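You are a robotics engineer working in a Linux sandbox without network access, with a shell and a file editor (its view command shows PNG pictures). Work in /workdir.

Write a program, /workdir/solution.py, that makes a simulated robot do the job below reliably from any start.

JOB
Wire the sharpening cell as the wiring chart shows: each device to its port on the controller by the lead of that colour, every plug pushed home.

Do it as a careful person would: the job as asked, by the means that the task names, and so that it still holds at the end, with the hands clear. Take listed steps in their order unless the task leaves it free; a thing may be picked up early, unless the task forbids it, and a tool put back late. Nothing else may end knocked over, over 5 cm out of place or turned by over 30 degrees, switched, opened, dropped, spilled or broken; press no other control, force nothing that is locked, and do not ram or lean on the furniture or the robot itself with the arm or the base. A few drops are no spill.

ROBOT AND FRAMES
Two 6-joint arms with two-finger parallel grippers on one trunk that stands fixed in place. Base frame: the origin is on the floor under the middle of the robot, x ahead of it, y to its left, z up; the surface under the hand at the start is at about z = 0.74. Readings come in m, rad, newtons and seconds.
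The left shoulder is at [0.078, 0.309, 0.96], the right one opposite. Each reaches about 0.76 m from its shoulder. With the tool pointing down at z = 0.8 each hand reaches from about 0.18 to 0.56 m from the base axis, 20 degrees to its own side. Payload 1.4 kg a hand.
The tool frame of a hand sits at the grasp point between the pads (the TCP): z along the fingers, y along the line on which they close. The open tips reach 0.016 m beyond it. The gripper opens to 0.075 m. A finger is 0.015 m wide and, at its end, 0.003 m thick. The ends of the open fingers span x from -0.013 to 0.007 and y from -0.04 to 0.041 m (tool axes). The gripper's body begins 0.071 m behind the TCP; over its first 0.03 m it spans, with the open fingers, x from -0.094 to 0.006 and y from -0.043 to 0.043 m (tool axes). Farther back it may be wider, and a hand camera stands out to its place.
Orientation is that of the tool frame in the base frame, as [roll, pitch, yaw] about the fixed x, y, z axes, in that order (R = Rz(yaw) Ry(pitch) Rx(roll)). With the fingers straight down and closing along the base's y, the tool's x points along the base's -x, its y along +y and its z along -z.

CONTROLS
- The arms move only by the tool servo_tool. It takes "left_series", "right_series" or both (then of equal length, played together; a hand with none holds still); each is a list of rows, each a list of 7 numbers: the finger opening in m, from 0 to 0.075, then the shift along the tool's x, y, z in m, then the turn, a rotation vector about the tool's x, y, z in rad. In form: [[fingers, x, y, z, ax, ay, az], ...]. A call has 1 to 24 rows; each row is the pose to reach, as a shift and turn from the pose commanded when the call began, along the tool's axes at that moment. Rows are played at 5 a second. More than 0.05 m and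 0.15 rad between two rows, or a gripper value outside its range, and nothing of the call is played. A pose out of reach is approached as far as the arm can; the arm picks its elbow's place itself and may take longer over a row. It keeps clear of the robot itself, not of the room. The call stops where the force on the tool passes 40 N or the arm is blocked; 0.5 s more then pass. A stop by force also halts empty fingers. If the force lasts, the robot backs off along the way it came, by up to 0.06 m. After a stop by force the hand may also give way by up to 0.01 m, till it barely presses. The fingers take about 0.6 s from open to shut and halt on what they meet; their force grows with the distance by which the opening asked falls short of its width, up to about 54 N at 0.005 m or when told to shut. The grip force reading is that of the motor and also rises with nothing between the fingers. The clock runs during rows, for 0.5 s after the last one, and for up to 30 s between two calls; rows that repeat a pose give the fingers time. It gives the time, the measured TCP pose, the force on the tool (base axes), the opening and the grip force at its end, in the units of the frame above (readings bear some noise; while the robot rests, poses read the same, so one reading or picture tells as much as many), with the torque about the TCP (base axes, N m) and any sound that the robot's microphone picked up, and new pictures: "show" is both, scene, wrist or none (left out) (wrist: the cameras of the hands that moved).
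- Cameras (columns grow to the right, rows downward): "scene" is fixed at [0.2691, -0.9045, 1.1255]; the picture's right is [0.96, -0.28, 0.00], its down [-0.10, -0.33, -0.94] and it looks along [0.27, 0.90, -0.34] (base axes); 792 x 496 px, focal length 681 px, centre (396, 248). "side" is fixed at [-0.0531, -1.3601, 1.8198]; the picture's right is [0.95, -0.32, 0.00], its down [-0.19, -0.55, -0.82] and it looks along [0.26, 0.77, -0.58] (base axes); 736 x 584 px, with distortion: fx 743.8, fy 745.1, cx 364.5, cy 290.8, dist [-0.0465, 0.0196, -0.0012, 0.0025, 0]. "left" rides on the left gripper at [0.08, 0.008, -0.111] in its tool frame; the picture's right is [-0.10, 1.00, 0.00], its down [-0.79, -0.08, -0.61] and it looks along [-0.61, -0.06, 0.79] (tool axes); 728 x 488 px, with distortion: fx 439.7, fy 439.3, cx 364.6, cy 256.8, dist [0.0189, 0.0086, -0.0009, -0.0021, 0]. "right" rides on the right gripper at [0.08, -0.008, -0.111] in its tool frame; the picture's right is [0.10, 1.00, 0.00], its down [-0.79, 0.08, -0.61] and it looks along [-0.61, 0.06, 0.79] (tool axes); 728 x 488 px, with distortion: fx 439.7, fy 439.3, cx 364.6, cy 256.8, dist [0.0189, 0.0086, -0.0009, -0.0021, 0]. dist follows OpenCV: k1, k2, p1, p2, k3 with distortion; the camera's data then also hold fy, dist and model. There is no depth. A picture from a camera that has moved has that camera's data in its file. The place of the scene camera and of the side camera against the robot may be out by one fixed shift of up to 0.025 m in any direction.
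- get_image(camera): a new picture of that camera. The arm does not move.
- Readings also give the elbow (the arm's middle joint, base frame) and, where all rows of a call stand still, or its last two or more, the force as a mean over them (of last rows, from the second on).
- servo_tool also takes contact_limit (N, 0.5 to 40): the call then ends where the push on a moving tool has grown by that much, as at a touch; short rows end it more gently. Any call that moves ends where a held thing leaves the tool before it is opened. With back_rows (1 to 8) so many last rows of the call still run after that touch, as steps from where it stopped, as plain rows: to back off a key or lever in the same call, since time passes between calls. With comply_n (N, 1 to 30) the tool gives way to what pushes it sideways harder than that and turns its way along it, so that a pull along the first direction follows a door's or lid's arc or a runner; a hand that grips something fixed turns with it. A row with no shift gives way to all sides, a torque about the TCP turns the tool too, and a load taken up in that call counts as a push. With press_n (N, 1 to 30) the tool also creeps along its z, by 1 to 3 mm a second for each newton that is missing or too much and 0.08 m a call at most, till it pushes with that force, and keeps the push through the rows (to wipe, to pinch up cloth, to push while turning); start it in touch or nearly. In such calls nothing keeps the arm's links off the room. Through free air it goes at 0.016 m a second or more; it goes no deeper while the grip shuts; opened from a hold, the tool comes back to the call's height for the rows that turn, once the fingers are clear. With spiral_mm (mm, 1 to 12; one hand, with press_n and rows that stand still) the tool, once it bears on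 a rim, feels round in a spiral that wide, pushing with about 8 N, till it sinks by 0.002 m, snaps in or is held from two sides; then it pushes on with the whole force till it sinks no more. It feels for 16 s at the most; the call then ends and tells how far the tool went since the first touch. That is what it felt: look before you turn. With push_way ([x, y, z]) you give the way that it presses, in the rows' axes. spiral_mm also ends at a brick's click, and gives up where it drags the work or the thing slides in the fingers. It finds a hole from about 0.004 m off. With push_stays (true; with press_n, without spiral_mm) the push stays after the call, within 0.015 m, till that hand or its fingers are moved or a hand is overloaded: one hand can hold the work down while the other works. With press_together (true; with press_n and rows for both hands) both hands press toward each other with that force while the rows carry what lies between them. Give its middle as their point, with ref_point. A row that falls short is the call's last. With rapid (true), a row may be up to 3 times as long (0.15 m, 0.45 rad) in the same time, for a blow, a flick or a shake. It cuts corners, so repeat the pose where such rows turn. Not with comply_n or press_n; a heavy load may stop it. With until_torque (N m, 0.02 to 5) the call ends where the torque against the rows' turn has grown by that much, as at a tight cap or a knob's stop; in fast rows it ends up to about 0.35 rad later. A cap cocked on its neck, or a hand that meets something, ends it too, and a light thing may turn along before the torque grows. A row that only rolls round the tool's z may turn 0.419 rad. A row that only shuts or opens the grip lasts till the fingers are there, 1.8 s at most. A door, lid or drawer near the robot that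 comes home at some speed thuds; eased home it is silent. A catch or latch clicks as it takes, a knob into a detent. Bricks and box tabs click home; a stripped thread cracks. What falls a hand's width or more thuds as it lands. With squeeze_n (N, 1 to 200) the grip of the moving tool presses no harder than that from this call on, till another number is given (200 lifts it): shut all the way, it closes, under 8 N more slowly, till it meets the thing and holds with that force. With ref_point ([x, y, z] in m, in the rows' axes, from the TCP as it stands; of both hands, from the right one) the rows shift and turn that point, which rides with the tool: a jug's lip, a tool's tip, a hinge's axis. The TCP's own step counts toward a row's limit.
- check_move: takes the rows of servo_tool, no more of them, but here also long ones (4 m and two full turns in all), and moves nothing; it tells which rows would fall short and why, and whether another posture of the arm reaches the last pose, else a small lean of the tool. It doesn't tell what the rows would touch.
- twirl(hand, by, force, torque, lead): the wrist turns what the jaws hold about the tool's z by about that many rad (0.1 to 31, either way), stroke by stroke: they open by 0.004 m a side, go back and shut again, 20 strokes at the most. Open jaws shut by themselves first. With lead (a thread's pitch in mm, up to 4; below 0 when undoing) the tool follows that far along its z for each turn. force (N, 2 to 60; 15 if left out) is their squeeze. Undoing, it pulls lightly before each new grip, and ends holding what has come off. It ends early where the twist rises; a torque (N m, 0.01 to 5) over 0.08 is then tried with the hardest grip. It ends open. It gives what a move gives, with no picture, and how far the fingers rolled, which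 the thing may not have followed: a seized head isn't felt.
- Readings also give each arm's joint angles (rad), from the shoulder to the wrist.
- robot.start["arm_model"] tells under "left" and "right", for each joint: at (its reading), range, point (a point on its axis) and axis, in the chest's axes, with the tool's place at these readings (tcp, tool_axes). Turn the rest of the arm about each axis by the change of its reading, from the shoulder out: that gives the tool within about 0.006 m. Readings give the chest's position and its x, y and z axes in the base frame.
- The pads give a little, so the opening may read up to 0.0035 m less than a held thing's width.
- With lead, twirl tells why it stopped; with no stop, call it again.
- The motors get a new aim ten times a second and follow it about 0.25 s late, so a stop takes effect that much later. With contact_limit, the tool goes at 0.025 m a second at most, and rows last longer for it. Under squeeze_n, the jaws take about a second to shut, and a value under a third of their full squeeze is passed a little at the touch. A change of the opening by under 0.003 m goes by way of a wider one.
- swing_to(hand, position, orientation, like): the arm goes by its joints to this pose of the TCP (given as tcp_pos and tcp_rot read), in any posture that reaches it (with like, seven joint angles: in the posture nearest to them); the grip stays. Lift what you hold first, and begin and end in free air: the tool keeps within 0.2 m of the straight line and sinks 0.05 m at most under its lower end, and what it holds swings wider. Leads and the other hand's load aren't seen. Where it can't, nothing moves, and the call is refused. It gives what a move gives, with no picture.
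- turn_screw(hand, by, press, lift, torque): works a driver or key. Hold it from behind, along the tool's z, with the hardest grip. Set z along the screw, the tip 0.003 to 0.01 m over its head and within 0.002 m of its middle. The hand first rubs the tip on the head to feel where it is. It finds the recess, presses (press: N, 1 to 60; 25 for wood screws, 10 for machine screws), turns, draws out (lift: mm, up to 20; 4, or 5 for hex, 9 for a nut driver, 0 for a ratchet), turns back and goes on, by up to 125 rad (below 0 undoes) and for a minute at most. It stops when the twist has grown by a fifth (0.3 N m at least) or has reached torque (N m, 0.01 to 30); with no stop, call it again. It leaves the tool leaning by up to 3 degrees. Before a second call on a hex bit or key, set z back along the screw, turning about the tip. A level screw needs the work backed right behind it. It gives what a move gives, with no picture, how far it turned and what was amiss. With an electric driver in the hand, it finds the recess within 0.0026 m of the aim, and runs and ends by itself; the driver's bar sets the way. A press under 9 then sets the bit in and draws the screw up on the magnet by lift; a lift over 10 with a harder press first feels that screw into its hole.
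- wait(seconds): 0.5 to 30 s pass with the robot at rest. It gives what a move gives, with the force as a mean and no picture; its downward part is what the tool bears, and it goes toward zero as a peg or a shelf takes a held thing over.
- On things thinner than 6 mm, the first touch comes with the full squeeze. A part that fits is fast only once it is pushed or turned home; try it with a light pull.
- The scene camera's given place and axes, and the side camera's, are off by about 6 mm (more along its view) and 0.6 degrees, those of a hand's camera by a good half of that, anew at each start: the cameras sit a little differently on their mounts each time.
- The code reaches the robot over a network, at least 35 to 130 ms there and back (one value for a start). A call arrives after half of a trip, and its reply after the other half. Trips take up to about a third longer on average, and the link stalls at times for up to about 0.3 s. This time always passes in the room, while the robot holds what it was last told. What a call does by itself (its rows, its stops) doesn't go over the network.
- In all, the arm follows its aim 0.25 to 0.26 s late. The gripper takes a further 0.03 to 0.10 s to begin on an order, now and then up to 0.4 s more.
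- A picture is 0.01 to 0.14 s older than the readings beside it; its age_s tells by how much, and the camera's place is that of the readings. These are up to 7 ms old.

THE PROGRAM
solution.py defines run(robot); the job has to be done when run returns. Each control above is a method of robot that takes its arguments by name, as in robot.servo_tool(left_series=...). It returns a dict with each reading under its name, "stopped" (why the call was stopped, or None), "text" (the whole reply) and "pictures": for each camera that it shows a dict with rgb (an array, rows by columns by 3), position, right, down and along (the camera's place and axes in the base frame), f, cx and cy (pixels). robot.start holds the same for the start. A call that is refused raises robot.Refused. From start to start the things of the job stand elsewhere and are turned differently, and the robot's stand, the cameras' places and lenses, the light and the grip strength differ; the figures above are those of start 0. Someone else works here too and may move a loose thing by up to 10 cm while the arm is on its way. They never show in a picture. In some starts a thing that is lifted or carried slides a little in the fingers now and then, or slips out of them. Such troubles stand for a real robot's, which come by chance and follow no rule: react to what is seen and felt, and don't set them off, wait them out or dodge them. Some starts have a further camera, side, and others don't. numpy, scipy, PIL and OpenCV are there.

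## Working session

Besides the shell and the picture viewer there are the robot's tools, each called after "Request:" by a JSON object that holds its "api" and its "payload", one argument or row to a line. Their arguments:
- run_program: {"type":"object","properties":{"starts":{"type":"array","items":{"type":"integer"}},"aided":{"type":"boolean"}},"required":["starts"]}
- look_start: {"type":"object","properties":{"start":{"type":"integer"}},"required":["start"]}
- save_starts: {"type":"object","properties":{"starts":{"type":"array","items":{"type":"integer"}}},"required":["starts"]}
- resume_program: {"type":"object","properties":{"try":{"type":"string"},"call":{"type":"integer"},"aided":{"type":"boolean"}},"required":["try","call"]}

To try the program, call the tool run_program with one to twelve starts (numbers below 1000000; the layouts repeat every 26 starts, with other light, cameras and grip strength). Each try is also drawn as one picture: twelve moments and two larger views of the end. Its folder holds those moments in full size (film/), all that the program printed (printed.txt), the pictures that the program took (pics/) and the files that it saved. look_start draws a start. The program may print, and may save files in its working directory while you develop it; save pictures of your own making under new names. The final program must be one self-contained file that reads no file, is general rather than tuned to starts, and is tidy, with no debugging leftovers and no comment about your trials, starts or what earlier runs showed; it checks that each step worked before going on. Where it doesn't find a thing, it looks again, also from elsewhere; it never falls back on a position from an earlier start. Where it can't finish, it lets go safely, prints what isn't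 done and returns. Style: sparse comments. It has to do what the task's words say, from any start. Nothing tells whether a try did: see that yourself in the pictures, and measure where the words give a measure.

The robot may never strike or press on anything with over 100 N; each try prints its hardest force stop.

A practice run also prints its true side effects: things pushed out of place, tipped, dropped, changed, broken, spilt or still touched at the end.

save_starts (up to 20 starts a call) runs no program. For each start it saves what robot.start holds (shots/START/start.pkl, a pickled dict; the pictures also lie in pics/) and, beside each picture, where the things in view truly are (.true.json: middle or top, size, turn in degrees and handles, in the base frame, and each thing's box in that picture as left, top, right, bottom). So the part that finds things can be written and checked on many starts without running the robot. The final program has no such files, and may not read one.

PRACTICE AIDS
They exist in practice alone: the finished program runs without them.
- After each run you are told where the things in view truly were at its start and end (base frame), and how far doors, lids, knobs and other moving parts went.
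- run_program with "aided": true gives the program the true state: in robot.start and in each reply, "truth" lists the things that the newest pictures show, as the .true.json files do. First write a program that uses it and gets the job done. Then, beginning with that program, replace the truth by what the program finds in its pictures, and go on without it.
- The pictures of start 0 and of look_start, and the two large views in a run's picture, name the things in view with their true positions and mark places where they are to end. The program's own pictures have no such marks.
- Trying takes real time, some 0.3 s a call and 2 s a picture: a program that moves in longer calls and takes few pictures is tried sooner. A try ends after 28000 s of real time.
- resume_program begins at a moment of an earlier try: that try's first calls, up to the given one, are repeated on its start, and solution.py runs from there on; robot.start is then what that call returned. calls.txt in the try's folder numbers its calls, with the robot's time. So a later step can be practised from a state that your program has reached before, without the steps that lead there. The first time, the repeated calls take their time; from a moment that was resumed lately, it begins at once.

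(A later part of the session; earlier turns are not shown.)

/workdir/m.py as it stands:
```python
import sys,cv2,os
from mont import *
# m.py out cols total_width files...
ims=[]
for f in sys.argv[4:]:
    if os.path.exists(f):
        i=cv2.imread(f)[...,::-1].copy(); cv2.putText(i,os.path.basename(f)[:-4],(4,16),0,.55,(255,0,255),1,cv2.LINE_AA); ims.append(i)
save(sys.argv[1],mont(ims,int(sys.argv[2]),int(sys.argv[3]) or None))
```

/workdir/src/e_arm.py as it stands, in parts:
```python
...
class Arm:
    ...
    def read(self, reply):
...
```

Request:
{"api": "run_program", "payload": {
  "starts": [1037,1038,1039,1040,1041,1042,1043,1044,1045,1046,1047,1056]
}}

```text
start 1037: the program ran to its end; ended at 1155 s after 848 calls; force stops 0; side effects: none; picture: runs/045_start1037/film.png
truly, at the start (base frame, m): blue lead middle [0.688, 0.207, 0.742]; blue plug middle [0.587, 0.279, 0.745], turned -91.0 degrees; blue plug middle [0.584, 0.139, 0.745], turned -91.0 degrees; yellow lead middle [0.564, -0.114, 0.743]; yellow plug middle [0.462, -0.04, 0.746], turned -92.0 degrees; yellow plug middle [0.457, -0.18, 0.746], turned -92.0 degrees; green lead middle [0.691, -0.059, 0.745]; green plug middle [0.561, -0.023, 0.746], turned -63.0 degrees; green plug middle [0.625, -0.148, 0.746], turned -63.0 degrees; red lead middle [0.642, -0.372, 0.743]; red plug middle [0.531, -0.316, 0.746], turned -82.0 degrees; red plug middle [0.549, -0.455, 0.746], turned -82.0 degrees
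truly, at the end (base frame, m): blue lead middle [0.347, 0.116, 0.806]; blue plug middle [0.354, 0.239, 0.784], turned 1.0 degrees; blue plug middle [0.355, 0.025, 0.784], turned -179.0 degrees; yellow lead middle [0.355, 0.01, 0.806]; yellow plug middle [0.355, 0.12, 0.782], turned -160.0 degrees; yellow plug middle [0.355, -0.101, 0.782], turned -110.0 degrees; green lead middle [0.358, -0.169, 0.816]; green plug middle [0.355, -0.059, 0.782], turned -11.0 degrees; green plug middle [0.355, -0.28, 0.782], turned -49.0 degrees; red lead middle [0.41, -0.287, 0.833]; red plug middle [0.355, -0.185, 0.784], turned -20.0 degrees; red plug middle [0.355, -0.4, 0.784], turned -60.0 degrees; door lever middle [0.089, 0.572, 1.021], turned to -0.0 degrees (shut 0.0, open 40.0)
truly, parts that move: door lever turns from 0 (shut) to 40 (open) degrees: -0 at the start, -0 to -0 on the way, -0 at the end
All four leads are plugged in.

start 1038: the program ran to its end; ended at 1829 s after 1271 calls; force stops 0; side effects: none; picture: runs/045_start1038/film.png
truly, at the start (base frame, m): blue lead middle [0.709, 0.313, 0.742]; blue plug middle [0.617, 0.396, 0.745], turned -98.0 degrees; blue plug middle [0.598, 0.257, 0.745], turned -98.0 degrees; yellow lead middle [0.69, 0.06, 0.744]; yellow plug middle [0.572, 0.068, 0.746], turned -65.0 degrees; yellow plug middle [0.631, -0.059, 0.746], turned -65.0 degrees; green lead middle [0.689, -0.077, 0.743]; green plug middle [0.585, -0.001, 0.746], turned -89.0 degrees; green plug middle [0.587, -0.141, 0.746], turned -89.0 degrees; red lead middle [0.667, -0.204, 0.743]; red plug middle [0.535, -0.181, 0.746], turned -58.0 degrees; red plug middle [0.608, -0.301, 0.746], turned -58.0 degrees
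truly, at the end (base frame, m): blue lead middle [0.411, 0.215, 0.796]; blue plug middle [0.405, 0.34, 0.784], turned 2.0 degrees; blue plug middle [0.405, 0.125, 0.784], turned -179.0 degrees; yellow lead middle [0.441, 0.104, 0.791]; yellow plug middle [0.405, 0.22, 0.782], turned -90.0 degrees; yellow plug middle [0.405, -0.001, 0.782], turned -139.0 degrees; green lead middle [0.454, -0.067, 0.785]; green plug middle [0.405, 0.041, 0.782], turned -13.0 degrees; green plug middle [0.405, -0.18, 0.782], turned 61.0 degrees; red lead middle [0.416, -0.204, 0.814]; red plug middle [0.405, -0.3, 0.784], turned -90.0 degrees; red plug middle [0.405, -0.085, 0.784], turned 21.0 degrees; door lever middle [0.139, 0.672, 1.021], turned to -0.0 degrees (shut 0.0, open 40.0)
truly, parts that move: door lever turns from 0 (shut) to 40 (open) degrees: -0 at the start, -0 to -0 on the way, -0 at the end
All four leads are plugged in.

start 1039: the program ran to its end; ended at 1226 s after 906 calls; force stops 0; side effects: none; picture: runs/045_start1039/film.png
truly, at the start (base frame, m): blue lead middle [0.692, 0.327, 0.742]; blue plug middle [0.568, 0.342, 0.745], turned -63.0 degrees; blue plug middle [0.633, 0.218, 0.745], turned -63.0 degrees; yellow lead middle [0.689, 0.095, 0.743]; yellow plug middle [0.618, 0.166, 0.746], turned -111.0 degrees; yellow plug middle [0.569, 0.035, 0.746], turned -111.0 degrees; green lead middle [0.651, -0.038, 0.744]; green plug middle [0.616, 0.092, 0.746], turned -124.0 degrees; green plug middle [0.537, -0.024, 0.746], turned -124.0 degrees; red lead middle [0.736, -0.185, 0.744]; red plug middle [0.635, -0.094, 0.746], turned -69.0 degrees; red plug middle [0.686, -0.224, 0.746], turned -69.0 degrees
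truly, at the end (base frame, m): blue lead middle [0.453, 0.231, 0.836]; blue plug middle [0.405, 0.34, 0.784], turned -179.0 degrees; blue plug middle [0.405, 0.125, 0.784], turned -179.0 degrees; yellow lead middle [0.428, 0.112, 0.838]; yellow plug middle [0.405, 0.22, 0.782], turned -90.0 degrees; yellow plug middle [0.405, -0.001, 0.782], turned -170.0 degrees; green lead middle [0.444, -0.079, 0.804]; green plug middle [0.405, -0.18, 0.782], turned -79.0 degrees; green plug middle [0.405, 0.041, 0.782], turned -179.0 degrees; red lead middle [0.455, -0.201, 0.825]; red plug middle [0.405, -0.085, 0.784], turned -20.0 degrees; red plug middle [0.405, -0.3, 0.784], turned -89.0 degrees; door lever middle [0.139, 0.672, 1.021], turned to -0.0 degrees (shut 0.0, open 40.0)
truly, parts that move: door lever turns from 0 (shut) to 40 (open) degrees: -0 at the start, -0 to -0 on the way, -0 at the end
All four leads are plugged in.

start 1040: the program ran to its end; ended at 1360 s after 949 calls; force stops 0; side effects: none; picture: runs/045_start1040/film.png
truly, at the start (base frame, m): blue lead middle [0.611, 0.245, 0.742]; blue plug middle [0.493, 0.282, 0.745], turned -73.0 degrees; blue plug middle [0.534, 0.148, 0.745], turned -73.0 degrees; yellow lead middle [0.556, 0.051, 0.743]; yellow plug middle [0.448, 0.116, 0.746], turned -87.0 degrees; yellow plug middle [0.455, -0.023, 0.746], turned -87.0 degrees; green lead middle [0.557, -0.129, 0.743]; green plug middle [0.448, -0.066, 0.746], turned -86.0 degrees; green plug middle [0.457, -0.206, 0.746], turned -86.0 degrees; red lead middle [0.613, -0.397, 0.743]; red plug middle [0.544, -0.294, 0.746], turned -112.0 degrees; red plug middle [0.492, -0.424, 0.746], turned -112.0 degrees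; door lever middle [0.039, 0.572, 1.021], turned to -0.0 degrees (shut 0.0, open 40.0)
truly, at the end (base frame, m): blue lead middle [0.333, 0.123, 0.819]; blue plug middle [0.305, 0.025, 0.784], turned 0.0 degrees; blue plug middle [0.304, 0.24, 0.784], turned 0.0 degrees; yellow lead middle [0.351, -0.005, 0.802]; yellow plug middle [0.305, 0.12, 0.782], turned 139.0 degrees; yellow plug middle [0.305, -0.101, 0.782], turned -169.0 degrees; green lead middle [0.328, -0.151, 0.802]; green plug middle [0.305, -0.059, 0.782], turned -40.0 degrees; green plug middle [0.305, -0.28, 0.782], turned 151.0 degrees; red lead middle [0.332, -0.315, 0.821]; red plug middle [0.305, -0.185, 0.784], turned 40.0 degrees; red plug middle [0.305, -0.4, 0.784], turned 121.0 degrees; door lever middle [0.039, 0.572, 1.021], turned to -0.0 degrees (shut 0.0, open 40.0)
truly, parts that move: door lever turns from 0 (shut) to 40 (open) degrees: -0 at the start, -0 to -0 on the way, -0 at the end
All four leads are plugged in.

start 1041: the program ran to its end; ended at 1272 s after 933 calls; force stops 0; side effects: none; picture: runs/045_start1041/film.png
truly, at the start (base frame, m): blue lead middle [0.682, 0.117, 0.743]; blue plug middle [0.593, 0.228, 0.745], turned -115.0 degrees; blue plug middle [0.588, 0.09, 0.746], turned -126.0 degrees; yellow lead middle [0.647, -0.003, 0.744]; yellow plug middle [0.525, 0.009, 0.746], turned -66.0 degrees; yellow plug middle [0.58, -0.111, 0.746], turned -60.0 degrees; green lead middle [0.71, -0.16, 0.744]; green plug middle [0.66, -0.027, 0.746], turned -124.0 degrees; green plug middle [0.599, -0.166, 0.746], turned -117.0 degrees; red lead middle [0.664, -0.338, 0.743]; red plug middle [0.557, -0.276, 0.746], turned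 -86.0 degrees; red plug middle [0.567, -0.416, 0.746], turned -86.0 degrees
truly, at the end (base frame, m): blue lead middle [0.395, 0.185, 0.816]; blue plug middle [0.405, 0.29, 0.784], turned -179.0 degrees; blue plug middle [0.406, 0.075, 0.785], turned -1.0 degrees; yellow lead middle [0.39, 0.064, 0.81]; yellow plug middle [0.405, -0.051, 0.782], turned 0.0 degrees; yellow plug middle [0.405, 0.17, 0.782], turned 80.0 degrees; green lead middle [0.407, -0.095, 0.813]; green plug middle [0.405, -0.23, 0.782], turned 100.0 degrees; green plug middle [0.405, -0.009, 0.782], turned -147.0 degrees; red lead middle [0.435, -0.261, 0.823]; red plug middle [0.404, -0.135, 0.784], turned -11.0 degrees; red plug middle [0.405, -0.35, 0.784], turned 0.0 degrees; door lever middle [0.139, 0.622, 1.021], turned to -0.0 degrees (shut 0.0, open 40.0)
truly, parts that move: door lever turns from 0 (shut) to 40 (open) degrees: -0 at the start, -0 to -0 on the way, -0 at the end
All four leads are plugged in.

start 1042: the program ran to its end; ended at 1146 s after 821 calls; force stops 0; side effects: none; picture: runs/045_start1042/film.png
truly, at the start (base frame, m): blue lead middle [0.664, 0.201, 0.742]; blue plug middle [0.601, 0.308, 0.745], turned -116.0 degrees; blue plug middle [0.541, 0.182, 0.745], turned -116.0 degrees; yellow lead middle [0.703, 0.088, 0.745]; yellow plug middle [0.606, 0.106, 0.746], turned -79.0 degrees; yellow plug middle [0.634, -0.031, 0.746], turned -79.0 degrees; green lead middle [0.706, -0.072, 0.743]; green plug middle [0.604, 0.018, 0.746], turned -80.0 degrees; green plug middle [0.629, -0.12, 0.746], turned -80.0 degrees; red lead middle [0.711, -0.227, 0.743]; red plug middle [0.581, -0.181, 0.746], turned -60.0 degrees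; red plug middle [0.651, -0.302, 0.746], turned -60.0 degrees
truly, at the end (base frame, m): blue lead middle [0.421, 0.243, 0.82]; blue plug middle [0.405, 0.34, 0.784], turned -180.0 degrees; blue plug middle [0.405, 0.125, 0.784], turned -180.0 degrees; yellow lead middle [0.451, 0.117, 0.813]; yellow plug middle [0.405, 0.22, 0.782], turned 179.0 degrees; yellow plug middle [0.405, -0.001, 0.782], turned -130.0 degrees; green lead middle [0.429, -0.086, 0.858]; green plug middle [0.405, 0.041, 0.782], turned -11.0 degrees; green plug middle [0.405, -0.18, 0.782], turned -31.0 degrees; red lead middle [0.429, -0.208, 0.821]; red plug middle [0.405, -0.085, 0.784], turned -10.0 degrees; red plug middle [0.405, -0.3, 0.784], turned -90.0 degrees; door lever middle [0.139, 0.672, 1.021], turned to -0.0 degrees (shut 0.0, open 40.0)
truly, parts that move: door lever turns from 0 (shut) to 40 (open) degrees: -0 at the start, -0 to -0 on the way, -0 at the end
All four leads are plugged in.

start 1043: the program ran to its end; ended at 1592 s after 1155 calls; force stops 0; side effects: none; picture: runs/045_start1043/film.png
truly, at the start (base frame, m): blue lead middle [0.718, 0.242, 0.742]; blue plug middle [0.657, 0.339, 0.745], turned -119.0 degrees; blue plug middle [0.589, 0.217, 0.745], turned -119.0 degrees; yellow lead middle [0.702, 0.039, 0.744]; yellow plug middle [0.629, 0.082, 0.746], turned -101.0 degrees; yellow plug middle [0.602, -0.056, 0.746], turned -101.0 degrees; green lead middle [0.709, -0.053, 0.744]; green plug middle [0.589, 0.003, 0.746], turned -77.0 degrees; green plug middle [0.62, -0.133, 0.746], turned -79.0 degrees; red lead middle [0.66, -0.205, 0.743]; red plug middle [0.545, -0.156, 0.746], turned -81.0 degrees;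 red plug middle [0.573, -0.293, 0.746], turned -79.0 degrees
truly, at the end (base frame, m): blue lead middle [0.432, 0.216, 0.833]; blue plug middle [0.405, 0.125, 0.784], turned -178.0 degrees; blue plug middle [0.405, 0.34, 0.784], turned 0.0 degrees; yellow lead middle [0.44, 0.129, 0.834]; yellow plug middle [0.405, 0.22, 0.782], turned -114.0 degrees; yellow plug middle [0.405, -0.001, 0.782], turned -134.0 degrees; green lead middle [0.452, -0.062, 0.82]; green plug middle [0.405, 0.041, 0.782], turned -11.0 degrees; green plug middle [0.405, -0.18, 0.782], turned 60.0 degrees; red lead middle [0.444, -0.198, 0.832]; red plug middle [0.405, -0.3, 0.784], turned 91.0 degrees; red plug middle [0.405, -0.085, 0.784], turned -10.0 degrees; door lever middle [0.139, 0.672, 1.021], turned to -0.0 degrees (shut 0.0, open 40.0)
truly, parts that move: door lever turns from 0 (shut) to 40 (open) degrees: -0 at the start, -0 to -0 on the way, -0 at the end
All four leads are plugged in.

start 1044: the program ran to its end; ended at 1102 s after 816 calls; force stops 0; side effects: none; picture: runs/045_start1044/film.png
truly, at the start (base frame, m): blue lead middle [0.632, 0.162, 0.743]; blue plug middle [0.542, 0.185, 0.745], turned -85.0 degrees; blue plug middle [0.555, 0.046, 0.745], turned -85.0 degrees; yellow lead middle [0.601, 0.022, 0.743]; yellow plug middle [0.495, 0.092, 0.746], turned -80.0 degrees; yellow plug middle [0.519, -0.046, 0.746], turned -80.0 degrees; green lead middle [0.6, -0.191, 0.745]; green plug middle [0.507, -0.137, 0.746], turned -95.0 degrees; green plug middle [0.495, -0.277, 0.746], turned -95.0 degrees; red lead middle [0.549, -0.27, 0.743]; red plug middle [0.464, -0.18, 0.746], turned -102.0 degrees; red plug middle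 [0.434, -0.317, 0.746], turned -102.0 degrees
truly, at the end (base frame, m): blue lead middle [0.302, 0.134, 0.815]; blue plug middle [0.305, 0.24, 0.784], turned 180.0 degrees; blue plug middle [0.305, 0.025, 0.784], turned -180.0 degrees; yellow lead middle [0.315, 0.025, 0.854]; yellow plug middle [0.305, 0.12, 0.782], turned 171.0 degrees; yellow plug middle [0.305, -0.101, 0.782], turned -160.0 degrees; green lead middle [0.321, -0.179, 0.79]; green plug middle [0.305, -0.059, 0.782], turned -61.0 degrees; green plug middle [0.305, -0.28, 0.782], turned -160.0 degrees; red lead middle [0.321, -0.291, 0.815]; red plug middle [0.305, -0.185, 0.784], turned 20.0 degrees; red plug middle [0.305, -0.4, 0.784], turned -50.0 degrees; door lever middle [0.039, 0.572, 1.021], turned to -0.0 degrees (shut 0.0, open 40.0)
truly, parts that move: door lever turns from 0 (shut) to 40 (open) degrees: -0 at the start, -0 to -0 on the way, -0 at the end
All four leads are plugged in.

start 1045: the program ran to its end; ended at 1073 s after 787 calls; force stops 0; side effects: none; picture: runs/045_start1045/film.png
truly, at the start (base frame, m): blue lead middle [0.569, 0.379, 0.742]; blue plug middle [0.445, 0.387, 0.745], turned -59.0 degrees; blue plug middle [0.517, 0.267, 0.745], turned -59.0 degrees; yellow lead middle [0.634, 0.065, 0.743]; yellow plug middle [0.548, 0.157, 0.746], turned -103.0 degrees; yellow plug middle [0.516, 0.02, 0.746], turned -103.0 degrees; green lead middle [0.605, -0.12, 0.743]; green plug middle [0.512, -0.035, 0.746], turned -98.0 degrees; green plug middle [0.491, -0.174, 0.746], turned -99.0 degrees; red lead middle [0.686, -0.261, 0.743]; red plug middle [0.61, -0.143, 0.746], turned -94.0 degrees; red plug middle [0.601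, -0.283, 0.746], turned -94.0 degrees
truly, at the end (base frame, m): blue lead middle [0.375, 0.173, 0.825]; blue plug middle [0.354, 0.29, 0.784], turned 1.0 degrees; blue plug middle [0.355, 0.075, 0.784], turned 179.0 degrees; yellow lead middle [0.406, 0.056, 0.804]; yellow plug middle [0.355, 0.17, 0.782], turned 112.0 degrees; yellow plug middle [0.355, -0.051, 0.782], turned -158.0 degrees; green lead middle [0.375, -0.13, 0.87]; green plug middle [0.355, -0.009, 0.782], turned -51.0 degrees; green plug middle [0.355, -0.231, 0.782], turned -70.0 degrees; red lead middle [0.357, -0.249, 0.8]; red plug middle [0.355, -0.135, 0.784], turned -19.0 degrees; red plug middle [0.355, -0.35, 0.784], turned 1.0 degrees
truly, parts that move: door lever turns from 0 (shut) to 40 (open) degrees: -0 at the start, -0 to -0 on the way, -0 at the end
All four leads are plugged in.

start 1046: the program ran to its end; ended at 1342 s after 913 calls; force stops 0; side effects: none; picture: runs/045_start1046/film.png
truly, at the start (base frame, m): blue lead middle [0.688, 0.315, 0.742]; blue plug middle [0.566, 0.335, 0.745], turned -65.0 degrees; blue plug middle [0.625, 0.208, 0.745], turned -65.0 degrees; yellow lead middle [0.689, 0.074, 0.743]; yellow plug middle [0.564, 0.123, 0.746], turned -65.0 degrees; yellow plug middle [0.624, -0.004, 0.746], turned -65.0 degrees; green lead middle [0.702, -0.138, 0.743]; green plug middle [0.603, -0.082, 0.746], turned -89.0 degrees; green plug middle [0.606, -0.221, 0.746], turned -89.0 degrees; red lead middle [0.726, -0.224, 0.744]; red plug middle [0.628, -0.148, 0.746], turned -93.0 degrees; red plug middle [0.62, -0.288, 0.746], turned -93.0 degrees; door lever middle [0.139, 0.622, 1.021], turned to -0.0 degrees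 (shut 0.0, open 40.0)
truly, at the end (base frame, m): blue lead middle [0.455, 0.176, 0.815]; blue plug middle [0.405, 0.29, 0.784], turned 180.0 degrees; blue plug middle [0.405, 0.075, 0.784], turned 180.0 degrees; yellow lead middle [0.435, 0.061, 0.818]; yellow plug middle [0.405, 0.17, 0.782], turned -180.0 degrees; yellow plug middle [0.405, -0.051, 0.782], turned -120.0 degrees; green lead middle [0.404, -0.107, 0.831]; green plug middle [0.405, -0.009, 0.782], turned -8.0 degrees; green plug middle [0.405, -0.23, 0.782], turned 90.0 degrees; red lead middle [0.447, -0.237, 0.859]; red plug middle [0.405, -0.135, 0.784], turned -9.0 degrees; red plug middle [0.405, -0.35, 0.784], turned -90.0 degrees; door lever middle [0.139, 0.622, 1.021], turned to -0.0 degrees (shut 0.0, open 40.0)
truly, parts that move: door lever turns from 0 (shut) to 40 (open) degrees: -0 at the start, -0 to -0 on the way, -0 at the end
All four leads are plugged in.

start 1047: the program ran to its end; ended at 1209 s after 878 calls; force stops 0; side effects: none; picture: runs/045_start1047/film.png
truly, at the start (base frame, m): blue lead middle [0.645, 0.294, 0.742]; blue plug middle [0.541, 0.363, 0.745], turned -89.0 degrees; blue plug middle [0.543, 0.223, 0.745], turned -89.0 degrees; yellow lead middle [0.643, 0.001, 0.744]; yellow plug middle [0.545, 0.037, 0.746], turned -87.0 degrees; yellow plug middle [0.553, -0.102, 0.746], turned -87.0 degrees; green lead middle [0.644, -0.133, 0.743]; green plug middle [0.579, -0.063, 0.746], turned -112.0 degrees; green plug middle [0.526, -0.192, 0.746], turned -112.0 degrees; red lead middle [0.706, -0.3, 0.744]; red plug middle [0.601, -0.232, 0.746], turned -88.0 degrees; red plug middle [0.605, -0.371, 0.746], turned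 -88.0 degrees
truly, at the end (base frame, m): blue lead middle [0.387, 0.169, 0.817]; blue plug middle [0.354, 0.29, 0.784], turned -2.0 degrees; blue plug middle [0.356, 0.075, 0.785], turned 180.0 degrees; yellow lead middle [0.403, 0.059, 0.833]; yellow plug middle [0.355, 0.17, 0.782], turned -149.0 degrees; yellow plug middle [0.355, -0.051, 0.782], turned -138.0 degrees; green lead middle [0.327, -0.118, 0.798]; green plug middle [0.355, -0.009, 0.782], turned -10.0 degrees; green plug middle [0.355, -0.23, 0.782], turned -140.0 degrees; red lead middle [0.398, -0.233, 0.854]; red plug middle [0.355, -0.135, 0.784], turned -19.0 degrees; red plug middle [0.355, -0.35, 0.784], turned 40.0 degrees
truly, parts that move: door lever turns from 0 (shut) to 40 (open) degrees: -0 at the start, -0 to -0 on the way, -0 at the end
All four leads are plugged in.

start 1056: the program ran to its end; ended at 1300 s after 960 calls; force stops 0; side effects: none; picture: runs/045_start1056/film.png
truly, at the start (base frame, m): blue lead middle [0.667, 0.379, 0.742]; blue plug middle [0.561, 0.444, 0.745], turned -87.0 degrees; blue plug middle [0.568, 0.304, 0.745], turned -87.0 degrees; yellow lead middle [0.652, 0.138, 0.743]; yellow plug middle [0.529, 0.163, 0.746], turned -67.0 degrees; yellow plug middle [0.582, 0.033, 0.746], turned -66.0 degrees; green lead middle [0.659, 0.083, 0.744]; green plug middle [0.535, 0.091, 0.746], turned -61.0 degrees; green plug middle [0.603, -0.031, 0.746], turned -58.0 degrees; red lead middle [0.656, -0.147, 0.743]; red plug middle [0.535, -0.12, 0.746], turned -69.0 degrees; red plug middle [0.587, -0.25, 0.746], turned -69.0 degrees
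truly, at the end (base frame, m): blue lead middle [0.441, 0.235, 0.862]; blue plug middle [0.405, 0.34, 0.784], turned 1.0 degrees; blue plug middle [0.405, 0.125, 0.784], turned -179.0 degrees; yellow lead middle [0.444, 0.112, 0.811]; yellow plug middle [0.405, 0.22, 0.782], turned 180.0 degrees; yellow plug middle [0.405, -0.001, 0.782], turned -169.0 degrees; green lead middle [0.437, -0.052, 0.806]; green plug middle [0.405, 0.041, 0.782], turned -61.0 degrees; green plug middle [0.405, -0.18, 0.783], turned 146.0 degrees; red lead middle [0.44, -0.197, 0.848]; red plug middle [0.405, -0.3, 0.784], turned 179.0 degrees; red plug middle [0.405, -0.085, 0.784], turned 170.0 degrees; door lever middle [0.139, 0.672, 1.021], turned to -0.0 degrees (shut 0.0, open 40.0)
truly, parts that move: door lever turns from 0 (shut) to 40 (open) degrees: -0 at the start, -0 to -0 on the way, -0 at the end
All four leads are plugged in.
```

```bash
cd /workdir && for s in 1041 1047 1056; do ls runs/045_start$s/pics/*.png | sort -V | tail -6; done > tmp/fl.txt; cat tmp/fl.txt | tr '\n' ' '; python3 m.py tmp/c.png 3 2000 $(grep 1041 tmp/fl.txt); python3 m.py tmp/c2.png 3 2000 $(grep 1047 tmp/fl.txt); python3 m.py tmp/c3.png 3 2000 $(grep 1056 tmp/fl.txt); for s in 1041 1047 1056; do echo; echo $s; head -3 runs/045_start$s/calls.txt | cut -c1-200; grep -ciE "snap" runs/045_start$s/calls.txt; grep -ciE "pop" runs/045_start$s/calls.txt; done
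```

```text
runs/045_start1041/pics/978_left.png runs/045_start1041/pics/982_right.png runs/045_start1041/pics/984_right.png runs/045_start1041/pics/986_right.png runs/045_start1041/pics/988_right.png runs/045_start1041/pics/991_right.png runs/045_start1047/pics/924_left.png runs/045_start1047/pics/926_left.png runs/045_start1047/pics/928_left.png runs/045_start1047/pics/930_left.png runs/045_start1047/pics/934_right.png runs/045_start1047/pics/936_right.png runs/045_start1056/pics/966_right.png runs/045_start1056/pics/981_right.png runs/045_start1056/pics/1011_left.png runs/045_start1056/pics/1013_left.png runs/045_start1056/pics/1017_right.png runs/045_start1056/pics/1019_right.png 
1041
1 2.7 s servo_tool
2 4.8 s servo_tool
3 7.8 s servo_tool
0
0

1047
1 2.6 s servo_tool
2 4.6 s servo_tool
3 7.6 s servo_tool
0
0

1056
1 2.3 s servo_tool
2 4.9 s servo_tool
3 7.8 s servo_tool
0
0
```

View /workdir/tmp/c.png

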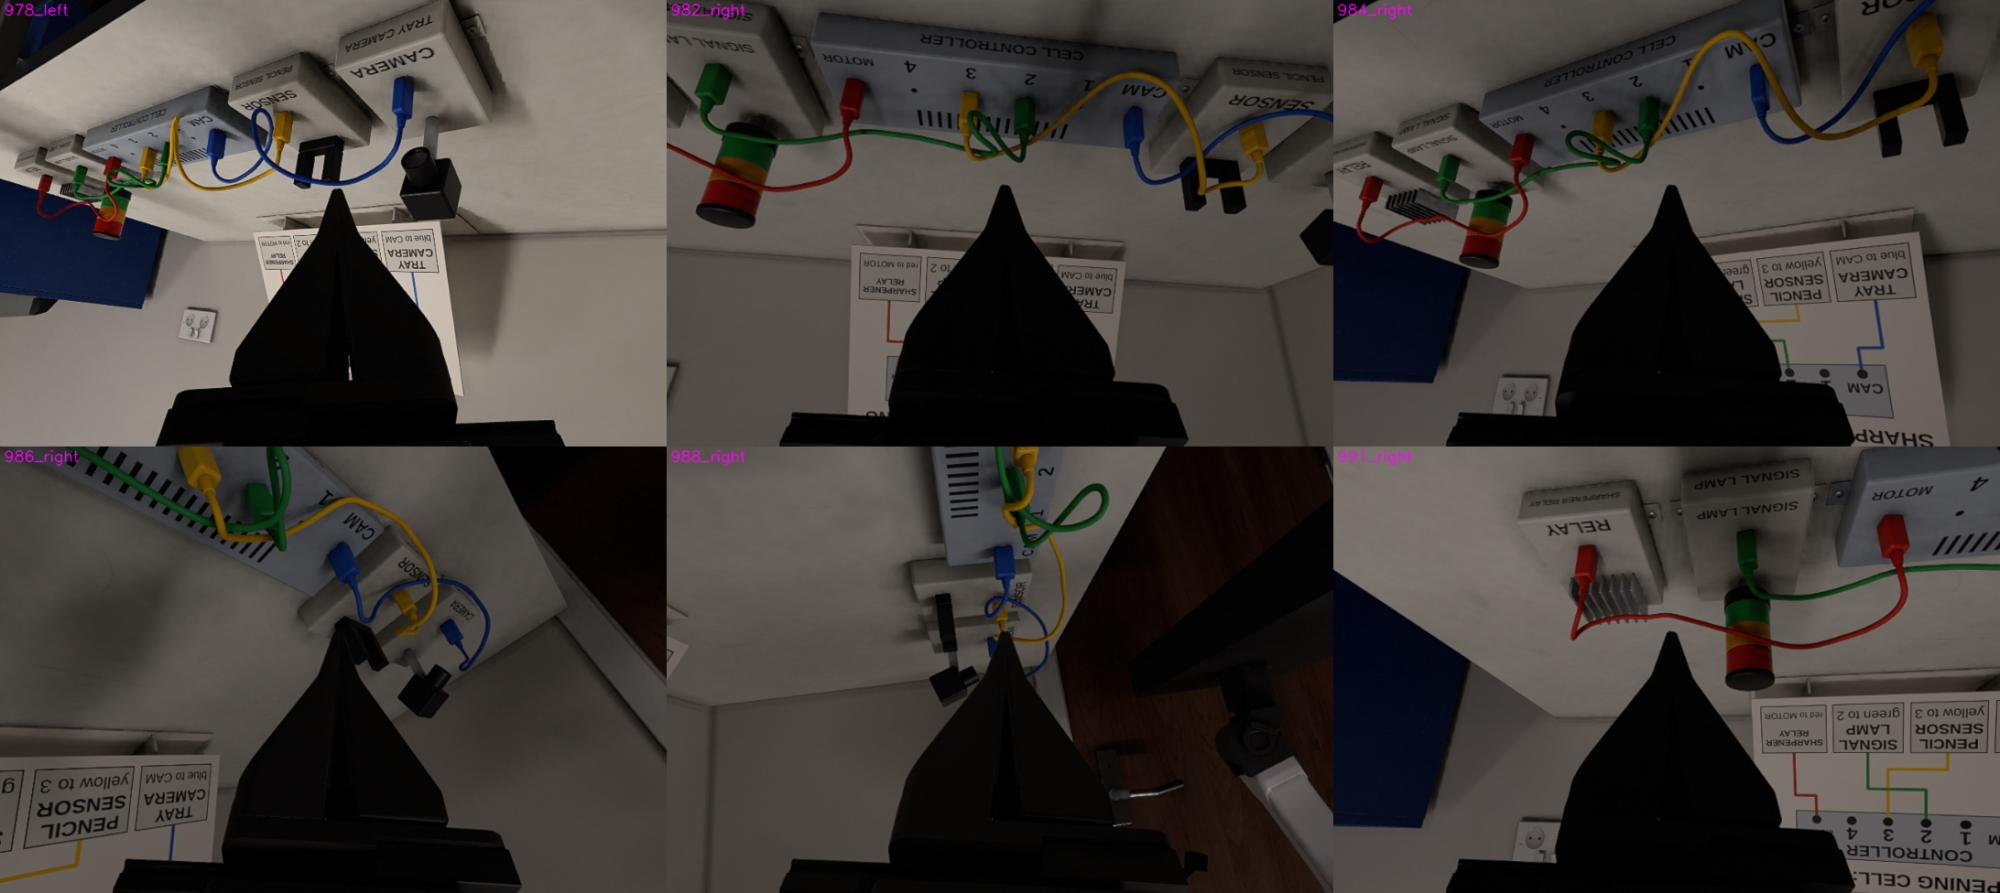

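View /workdir/tmp/c2.png

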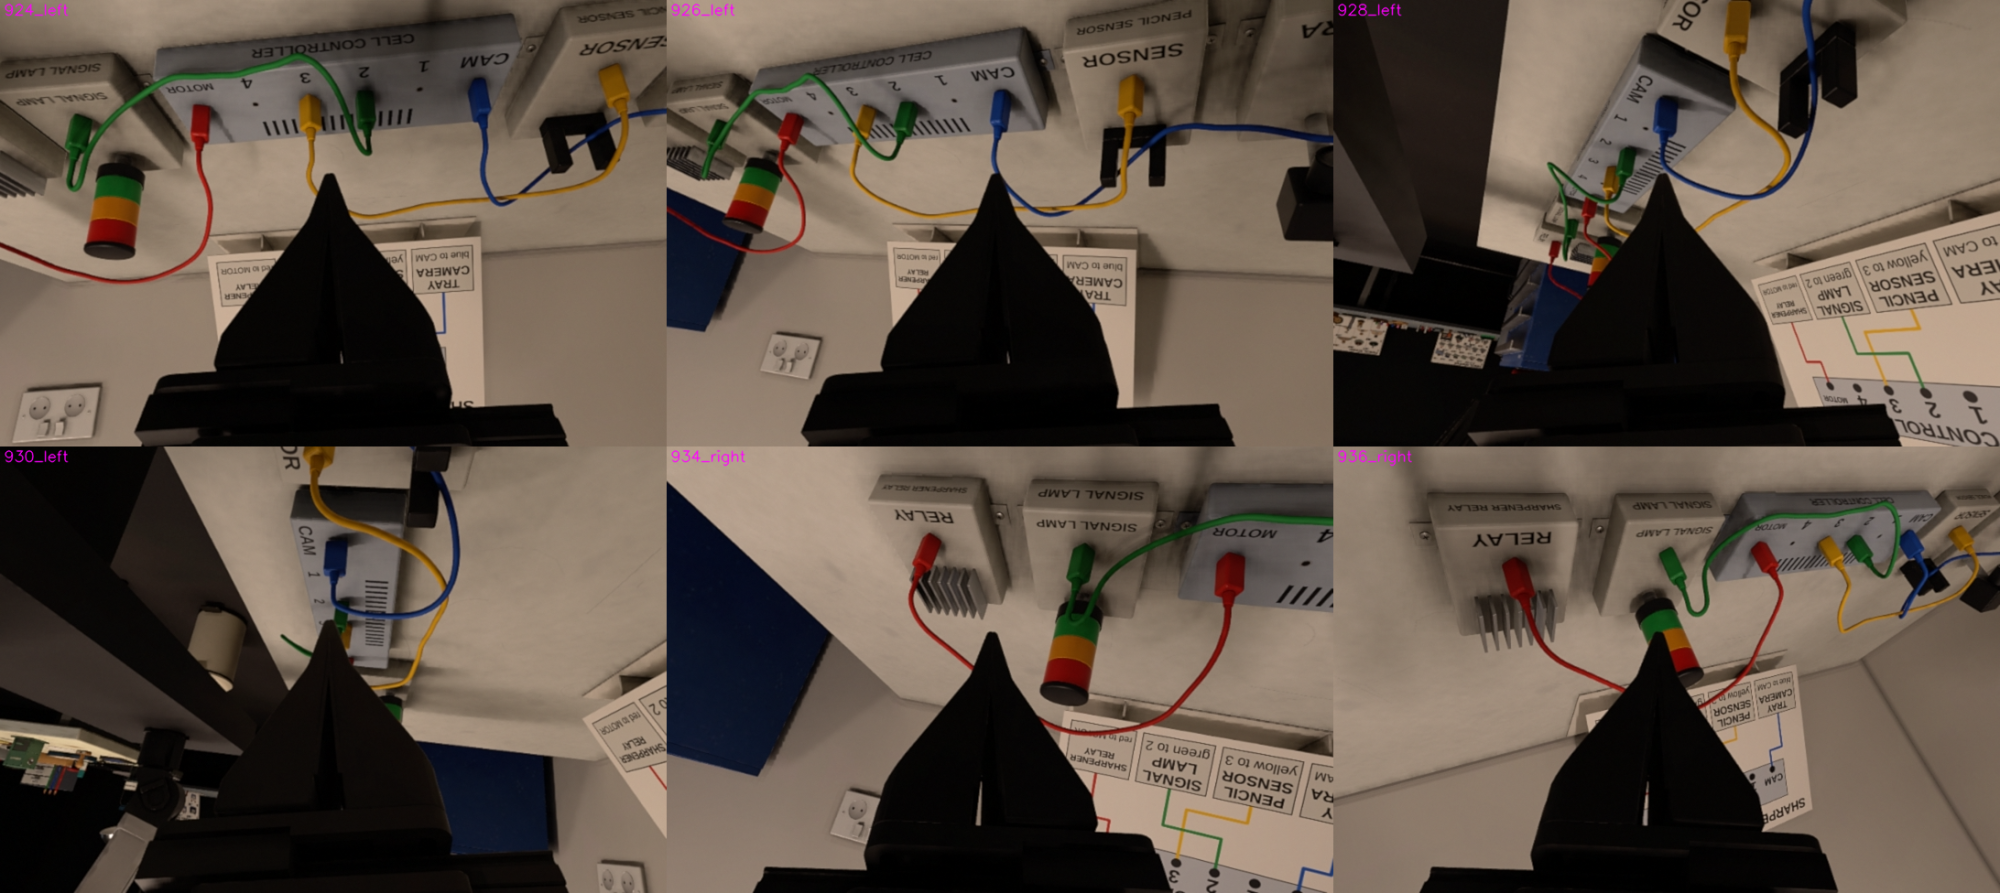

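View /workdir/tmp/c3.png

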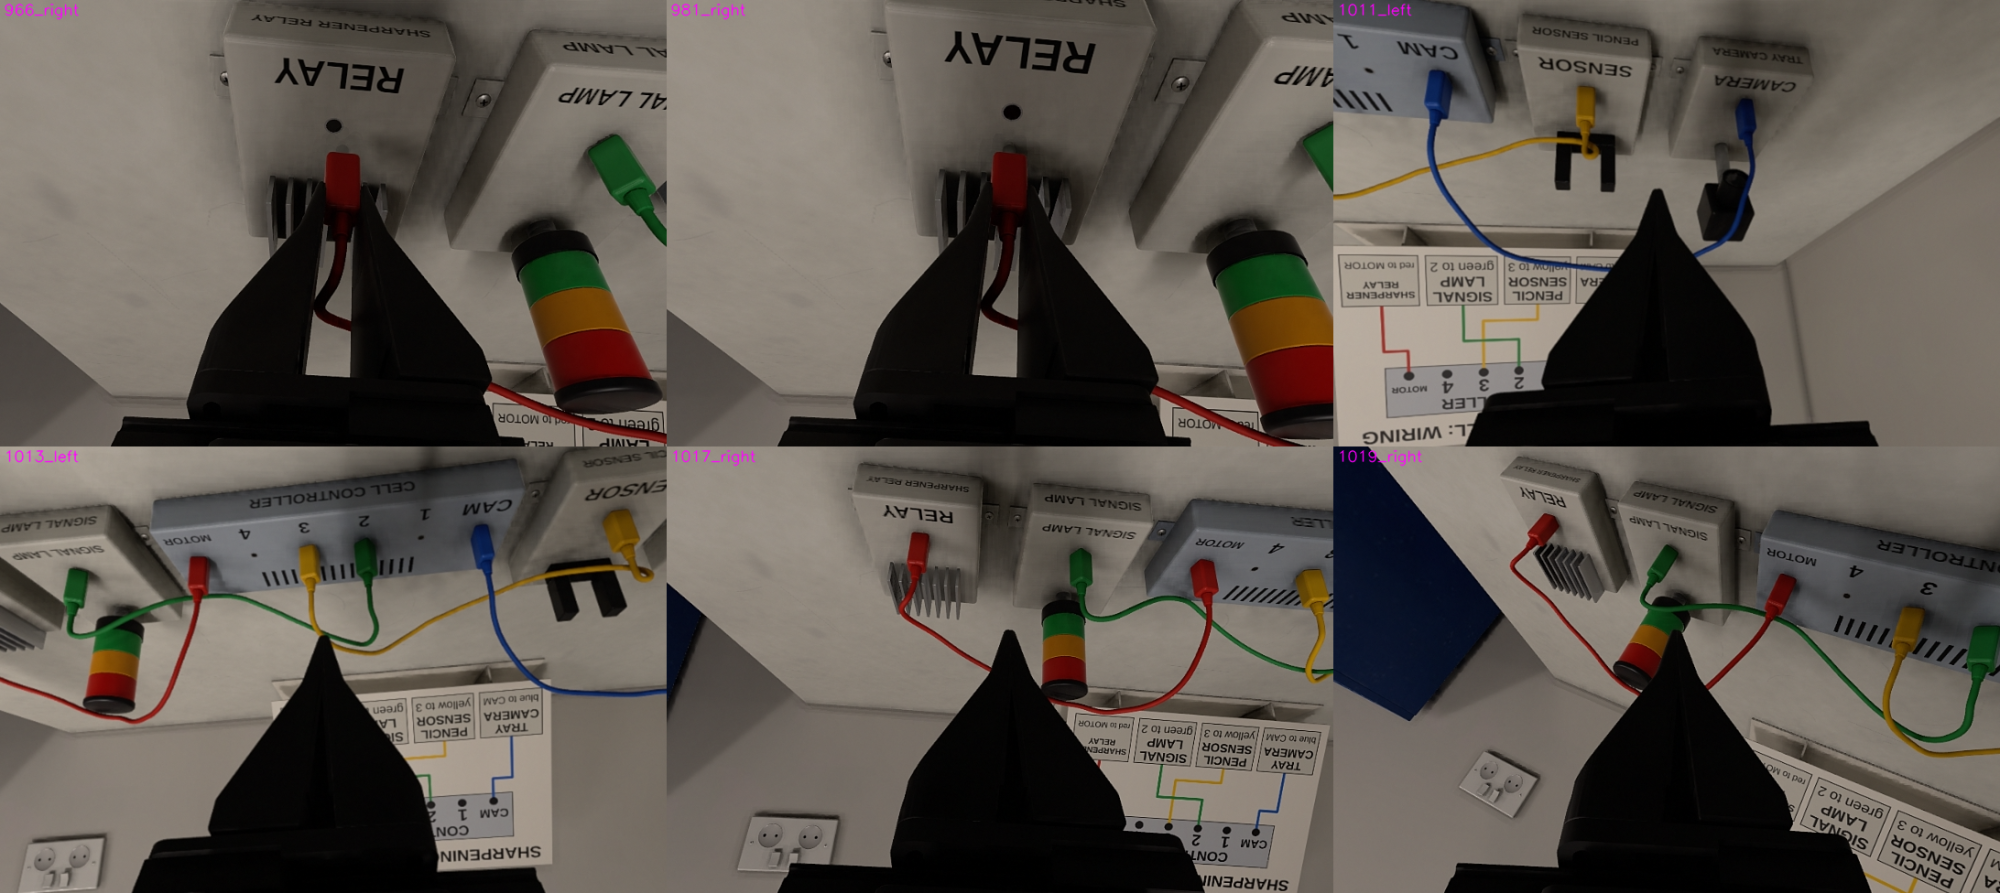

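```bash
cd /workdir; grep -l " UP " runs/*/log.txt | tr '\n' ' '
```

```text
runs/038_start30/log.txt runs/039_start38/log.txt runs/039_start39/log.txt runs/039_start40/log.txt runs/039_start41/log.txt runs/039_start42/log.txt runs/039_start43/log.txt runs/039_start44/log.txt runs/039_start45/log.txt runs/039_start46/log.txt runs/039_start47/log.txt runs/039_start56/log.txt runs/039_start61/log.txt runs/040_start48/log.txt runs/040_start49/log.txt runs/040_start50/log.txt runs/040_start51/log.txt runs/040_start53/log.txt runs/040_start54/log.txt runs/040_start65/log.txt runs/040_start67/log.txt runs/040_start68/log.txt runs/040_start70/log.txt runs/040_start72/log.txt runs/041_start105/log.txt runs/041_start119/log.txt runs/041_start78/log.txt runs/041_start79/log.txt runs/041_start80/log.txt runs/041_start81/log.txt runs/041_start82/log.txt runs/041_start83/log.txt runs/041_start84/log.txt runs/041_start85/log.txt runs/041_start86/log.txt runs/041_start93/log.txt 
```

```bash
cd /workdir && cat > tmp/up2.py <<'E'
import glob,re
for f in sorted(glob.glob('runs/0[34][0189]_*/log.txt')):
    L=open(f).read().splitlines()
    H={}
    for l in L:
        m=re.match(r'\s*(\d+)\s+UP (\w) (\S+) (-?\d+) tilt (\S+)',l)
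        if m: H.setdefault((m[2],m[3]),[]).append((int(m[1]),int(m[4]),m[5]))
    pops=[int(l.split()[0]) for l in L if "'pop" in l or 'pop' in l and '!' in l]
    for k,h in H.items():
        z=[i for i,x in enumerate(h) if x[1]<=0]
        if z and any(x[1]>=1 for x in h[z[0]:]) or not z:
            print(f[5:-8],k,' '.join('%d:%d/%s'%x for x in h[(z[0] if z else 0):])[:200],'pops',pops)
E
python3 tmp/up2.py | head -70
```

```text
038_start30 ('g', '-0.06') 586:1/3 pops []
039_start38 ('r', '-0.24') 670:0/2 758:1/9 pops []
039_start39 ('b', '0.12') 517:0/0 591:1/7 603:2/7 1134:1/5 pops [989, 1211]
039_start39 ('r', '-0.086') 739:0/5 893:3/4 1292:2/1 1293:0/1 pops [989, 1211]
039_start41 ('b', '0.29') 162:4/7 163:1/7 pops [722]
039_start41 ('r', '-0.14') 585:0/2 911:4/2 912:0/2 pops [722]
039_start41 ('r', '-0.35') 768:4/11 770:1/11 pops [722]
039_start43 ('b', '0.025') 110:0/3 116:2/14 1003:4/2 1004:0/2 pops [969]
039_start45 ('b', '0.075') 112:1/5 pops [801]
039_start45 ('b', '0.29') 219:0/4 454:1/3 pops [801]
039_start45 ('r', '-0.14') 648:0/5 652:2/4 753:3/4 797:2/6 855:0/1 pops [801]
039_start47 ('b', '0.34') 597:1/4 pops []
040_start48 ('b', '0.12') 476:4/11 477:2/11 478:1/11 567:2/7 936:1/6 999:4/4 1000:1/4 pops [897, 937, 1171]
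040_start49 ('b', '0.24') 614:0/2 1081:4/5 1082:0/5 pops [840, 923, 1010, 1137]
040_start49 ('r', '-0.40') 787:0/1 869:4/2 870:0/2 951:4/4 952:0/4 1162:2/2 1163:0/2 pops [840, 923, 1010, 1137]
040_start50 ('b', '0.34') 791:0/1 1191:1/1 1192:0/1 pops [1122]
040_start53 ('g', '-0.01') 104:0/3 262:1/9 269:2/2 1081:4/1 1082:0/1 1166:1/2 1297:2/8 1469:4/1 1470:0/1 pops [275, 1054, 1303, 1595, 1727]
040_start53 ('g', '-0.23') 180:0/0 182:-1/0 183:0/0 226:1/7 263:2/8 269:3/9 271:4/8 1565:6/0 1567:4/0 1568:0/1 pops [275, 1054, 1303, 1595, 1727]
040_start53 ('b', '0.075') 704:0/1 840:1/5 pops [275, 1054, 1303, 1595, 1727]
040_start53 ('b', '0.29') 1004:0/1 1817:4/1 1818:0/1 pops [275, 1054, 1303, 1595, 1727]
040_start54 ('y', '0.22') 186:0/1 1541:5/5 1542:4/4 1543:1/4 1544:0/4 pops [1340, 1509, 1585, 1768]
040_start54 ('b', '0.34') 1109:0/1 1723:4/1 1724:0/1 1843:4/0 1844:0/0 pops [1340, 1509, 1585, 1768]
040_start65 ('b', '0.12') 454:1/8 pops [1058]
040_start65 ('r', '-0.086') 807:0/3 905:3/7 1087:4/1 1088:0/1 pops [1058]
040_start67 ('g', '-0.009') 448:0/1 659:1/9 1140:5/5 1142:3/5 1143:0/5 1565:2/10 1567:3/8 1719:5/3 1720:3/3 1721:0/4 pops [665, 855, 938, 1066, 1366, 1678]
040_start67 ('g', '-0.23') 536:0/4 587:1/7 660:2/7 pops [665, 855, 938, 1066, 1366, 1678]
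040_start68 ('b', '0.34') 598:0/1 872:3/2 873:0/2 pops [833]
040_start72 ('g', '0.041') 270:0/2 343:1/3 982:0/10 986:1/12 1053:6/3 1054:4/3 1055:0/3 pops [1025, 1102, 1176, 1356, 1431, 1591, 1785]
040_start72 ('g', '-0.18') 402:0/2 1101:-1/0 1132:6/2 1133:5/2 1134:3/2 1135:0/2 pops [1025, 1102, 1176, 1356, 1431, 1591, 1785]
040_start72 ('b', '0.12') 518:0/2 1786:1/6 pops [1025, 1102, 1176, 1356, 1431, 1591, 1785]
040_start72 ('b', '0.34') 611:0/1 1308:1/1 1309:0/1 1687:4/2 1688:0/2 2009:4/10 2010:1/10 pops [1025, 1102, 1176, 1356, 1431, 1591, 1785]
040_start72 ('r', '-0.085') 688:0/0 1458:4/1 1459:0/1 pops [1025, 1102, 1176, 1356, 1431, 1591, 1785]
040_start72 ('r', '-0.30') 890:0/2 1551:4/2 1552:0/2 pops [1025, 1102, 1176, 1356, 1431, 1591, 1785]
041_start83 ('g', '-0.23') 891:6/0 892:5/0 893:4/1 894:1/1 pops []
041_start84 ('g', '0.013') 905:3/9 pops []
041_start85 ('g', '-0.022') 493:5/10 pops [1805, 1950, 2052]
041_start86 ('r', '-0.14') 667:0/1 793:1/11 815:2/3 915:4/0 916:0/0 pops [880]
```

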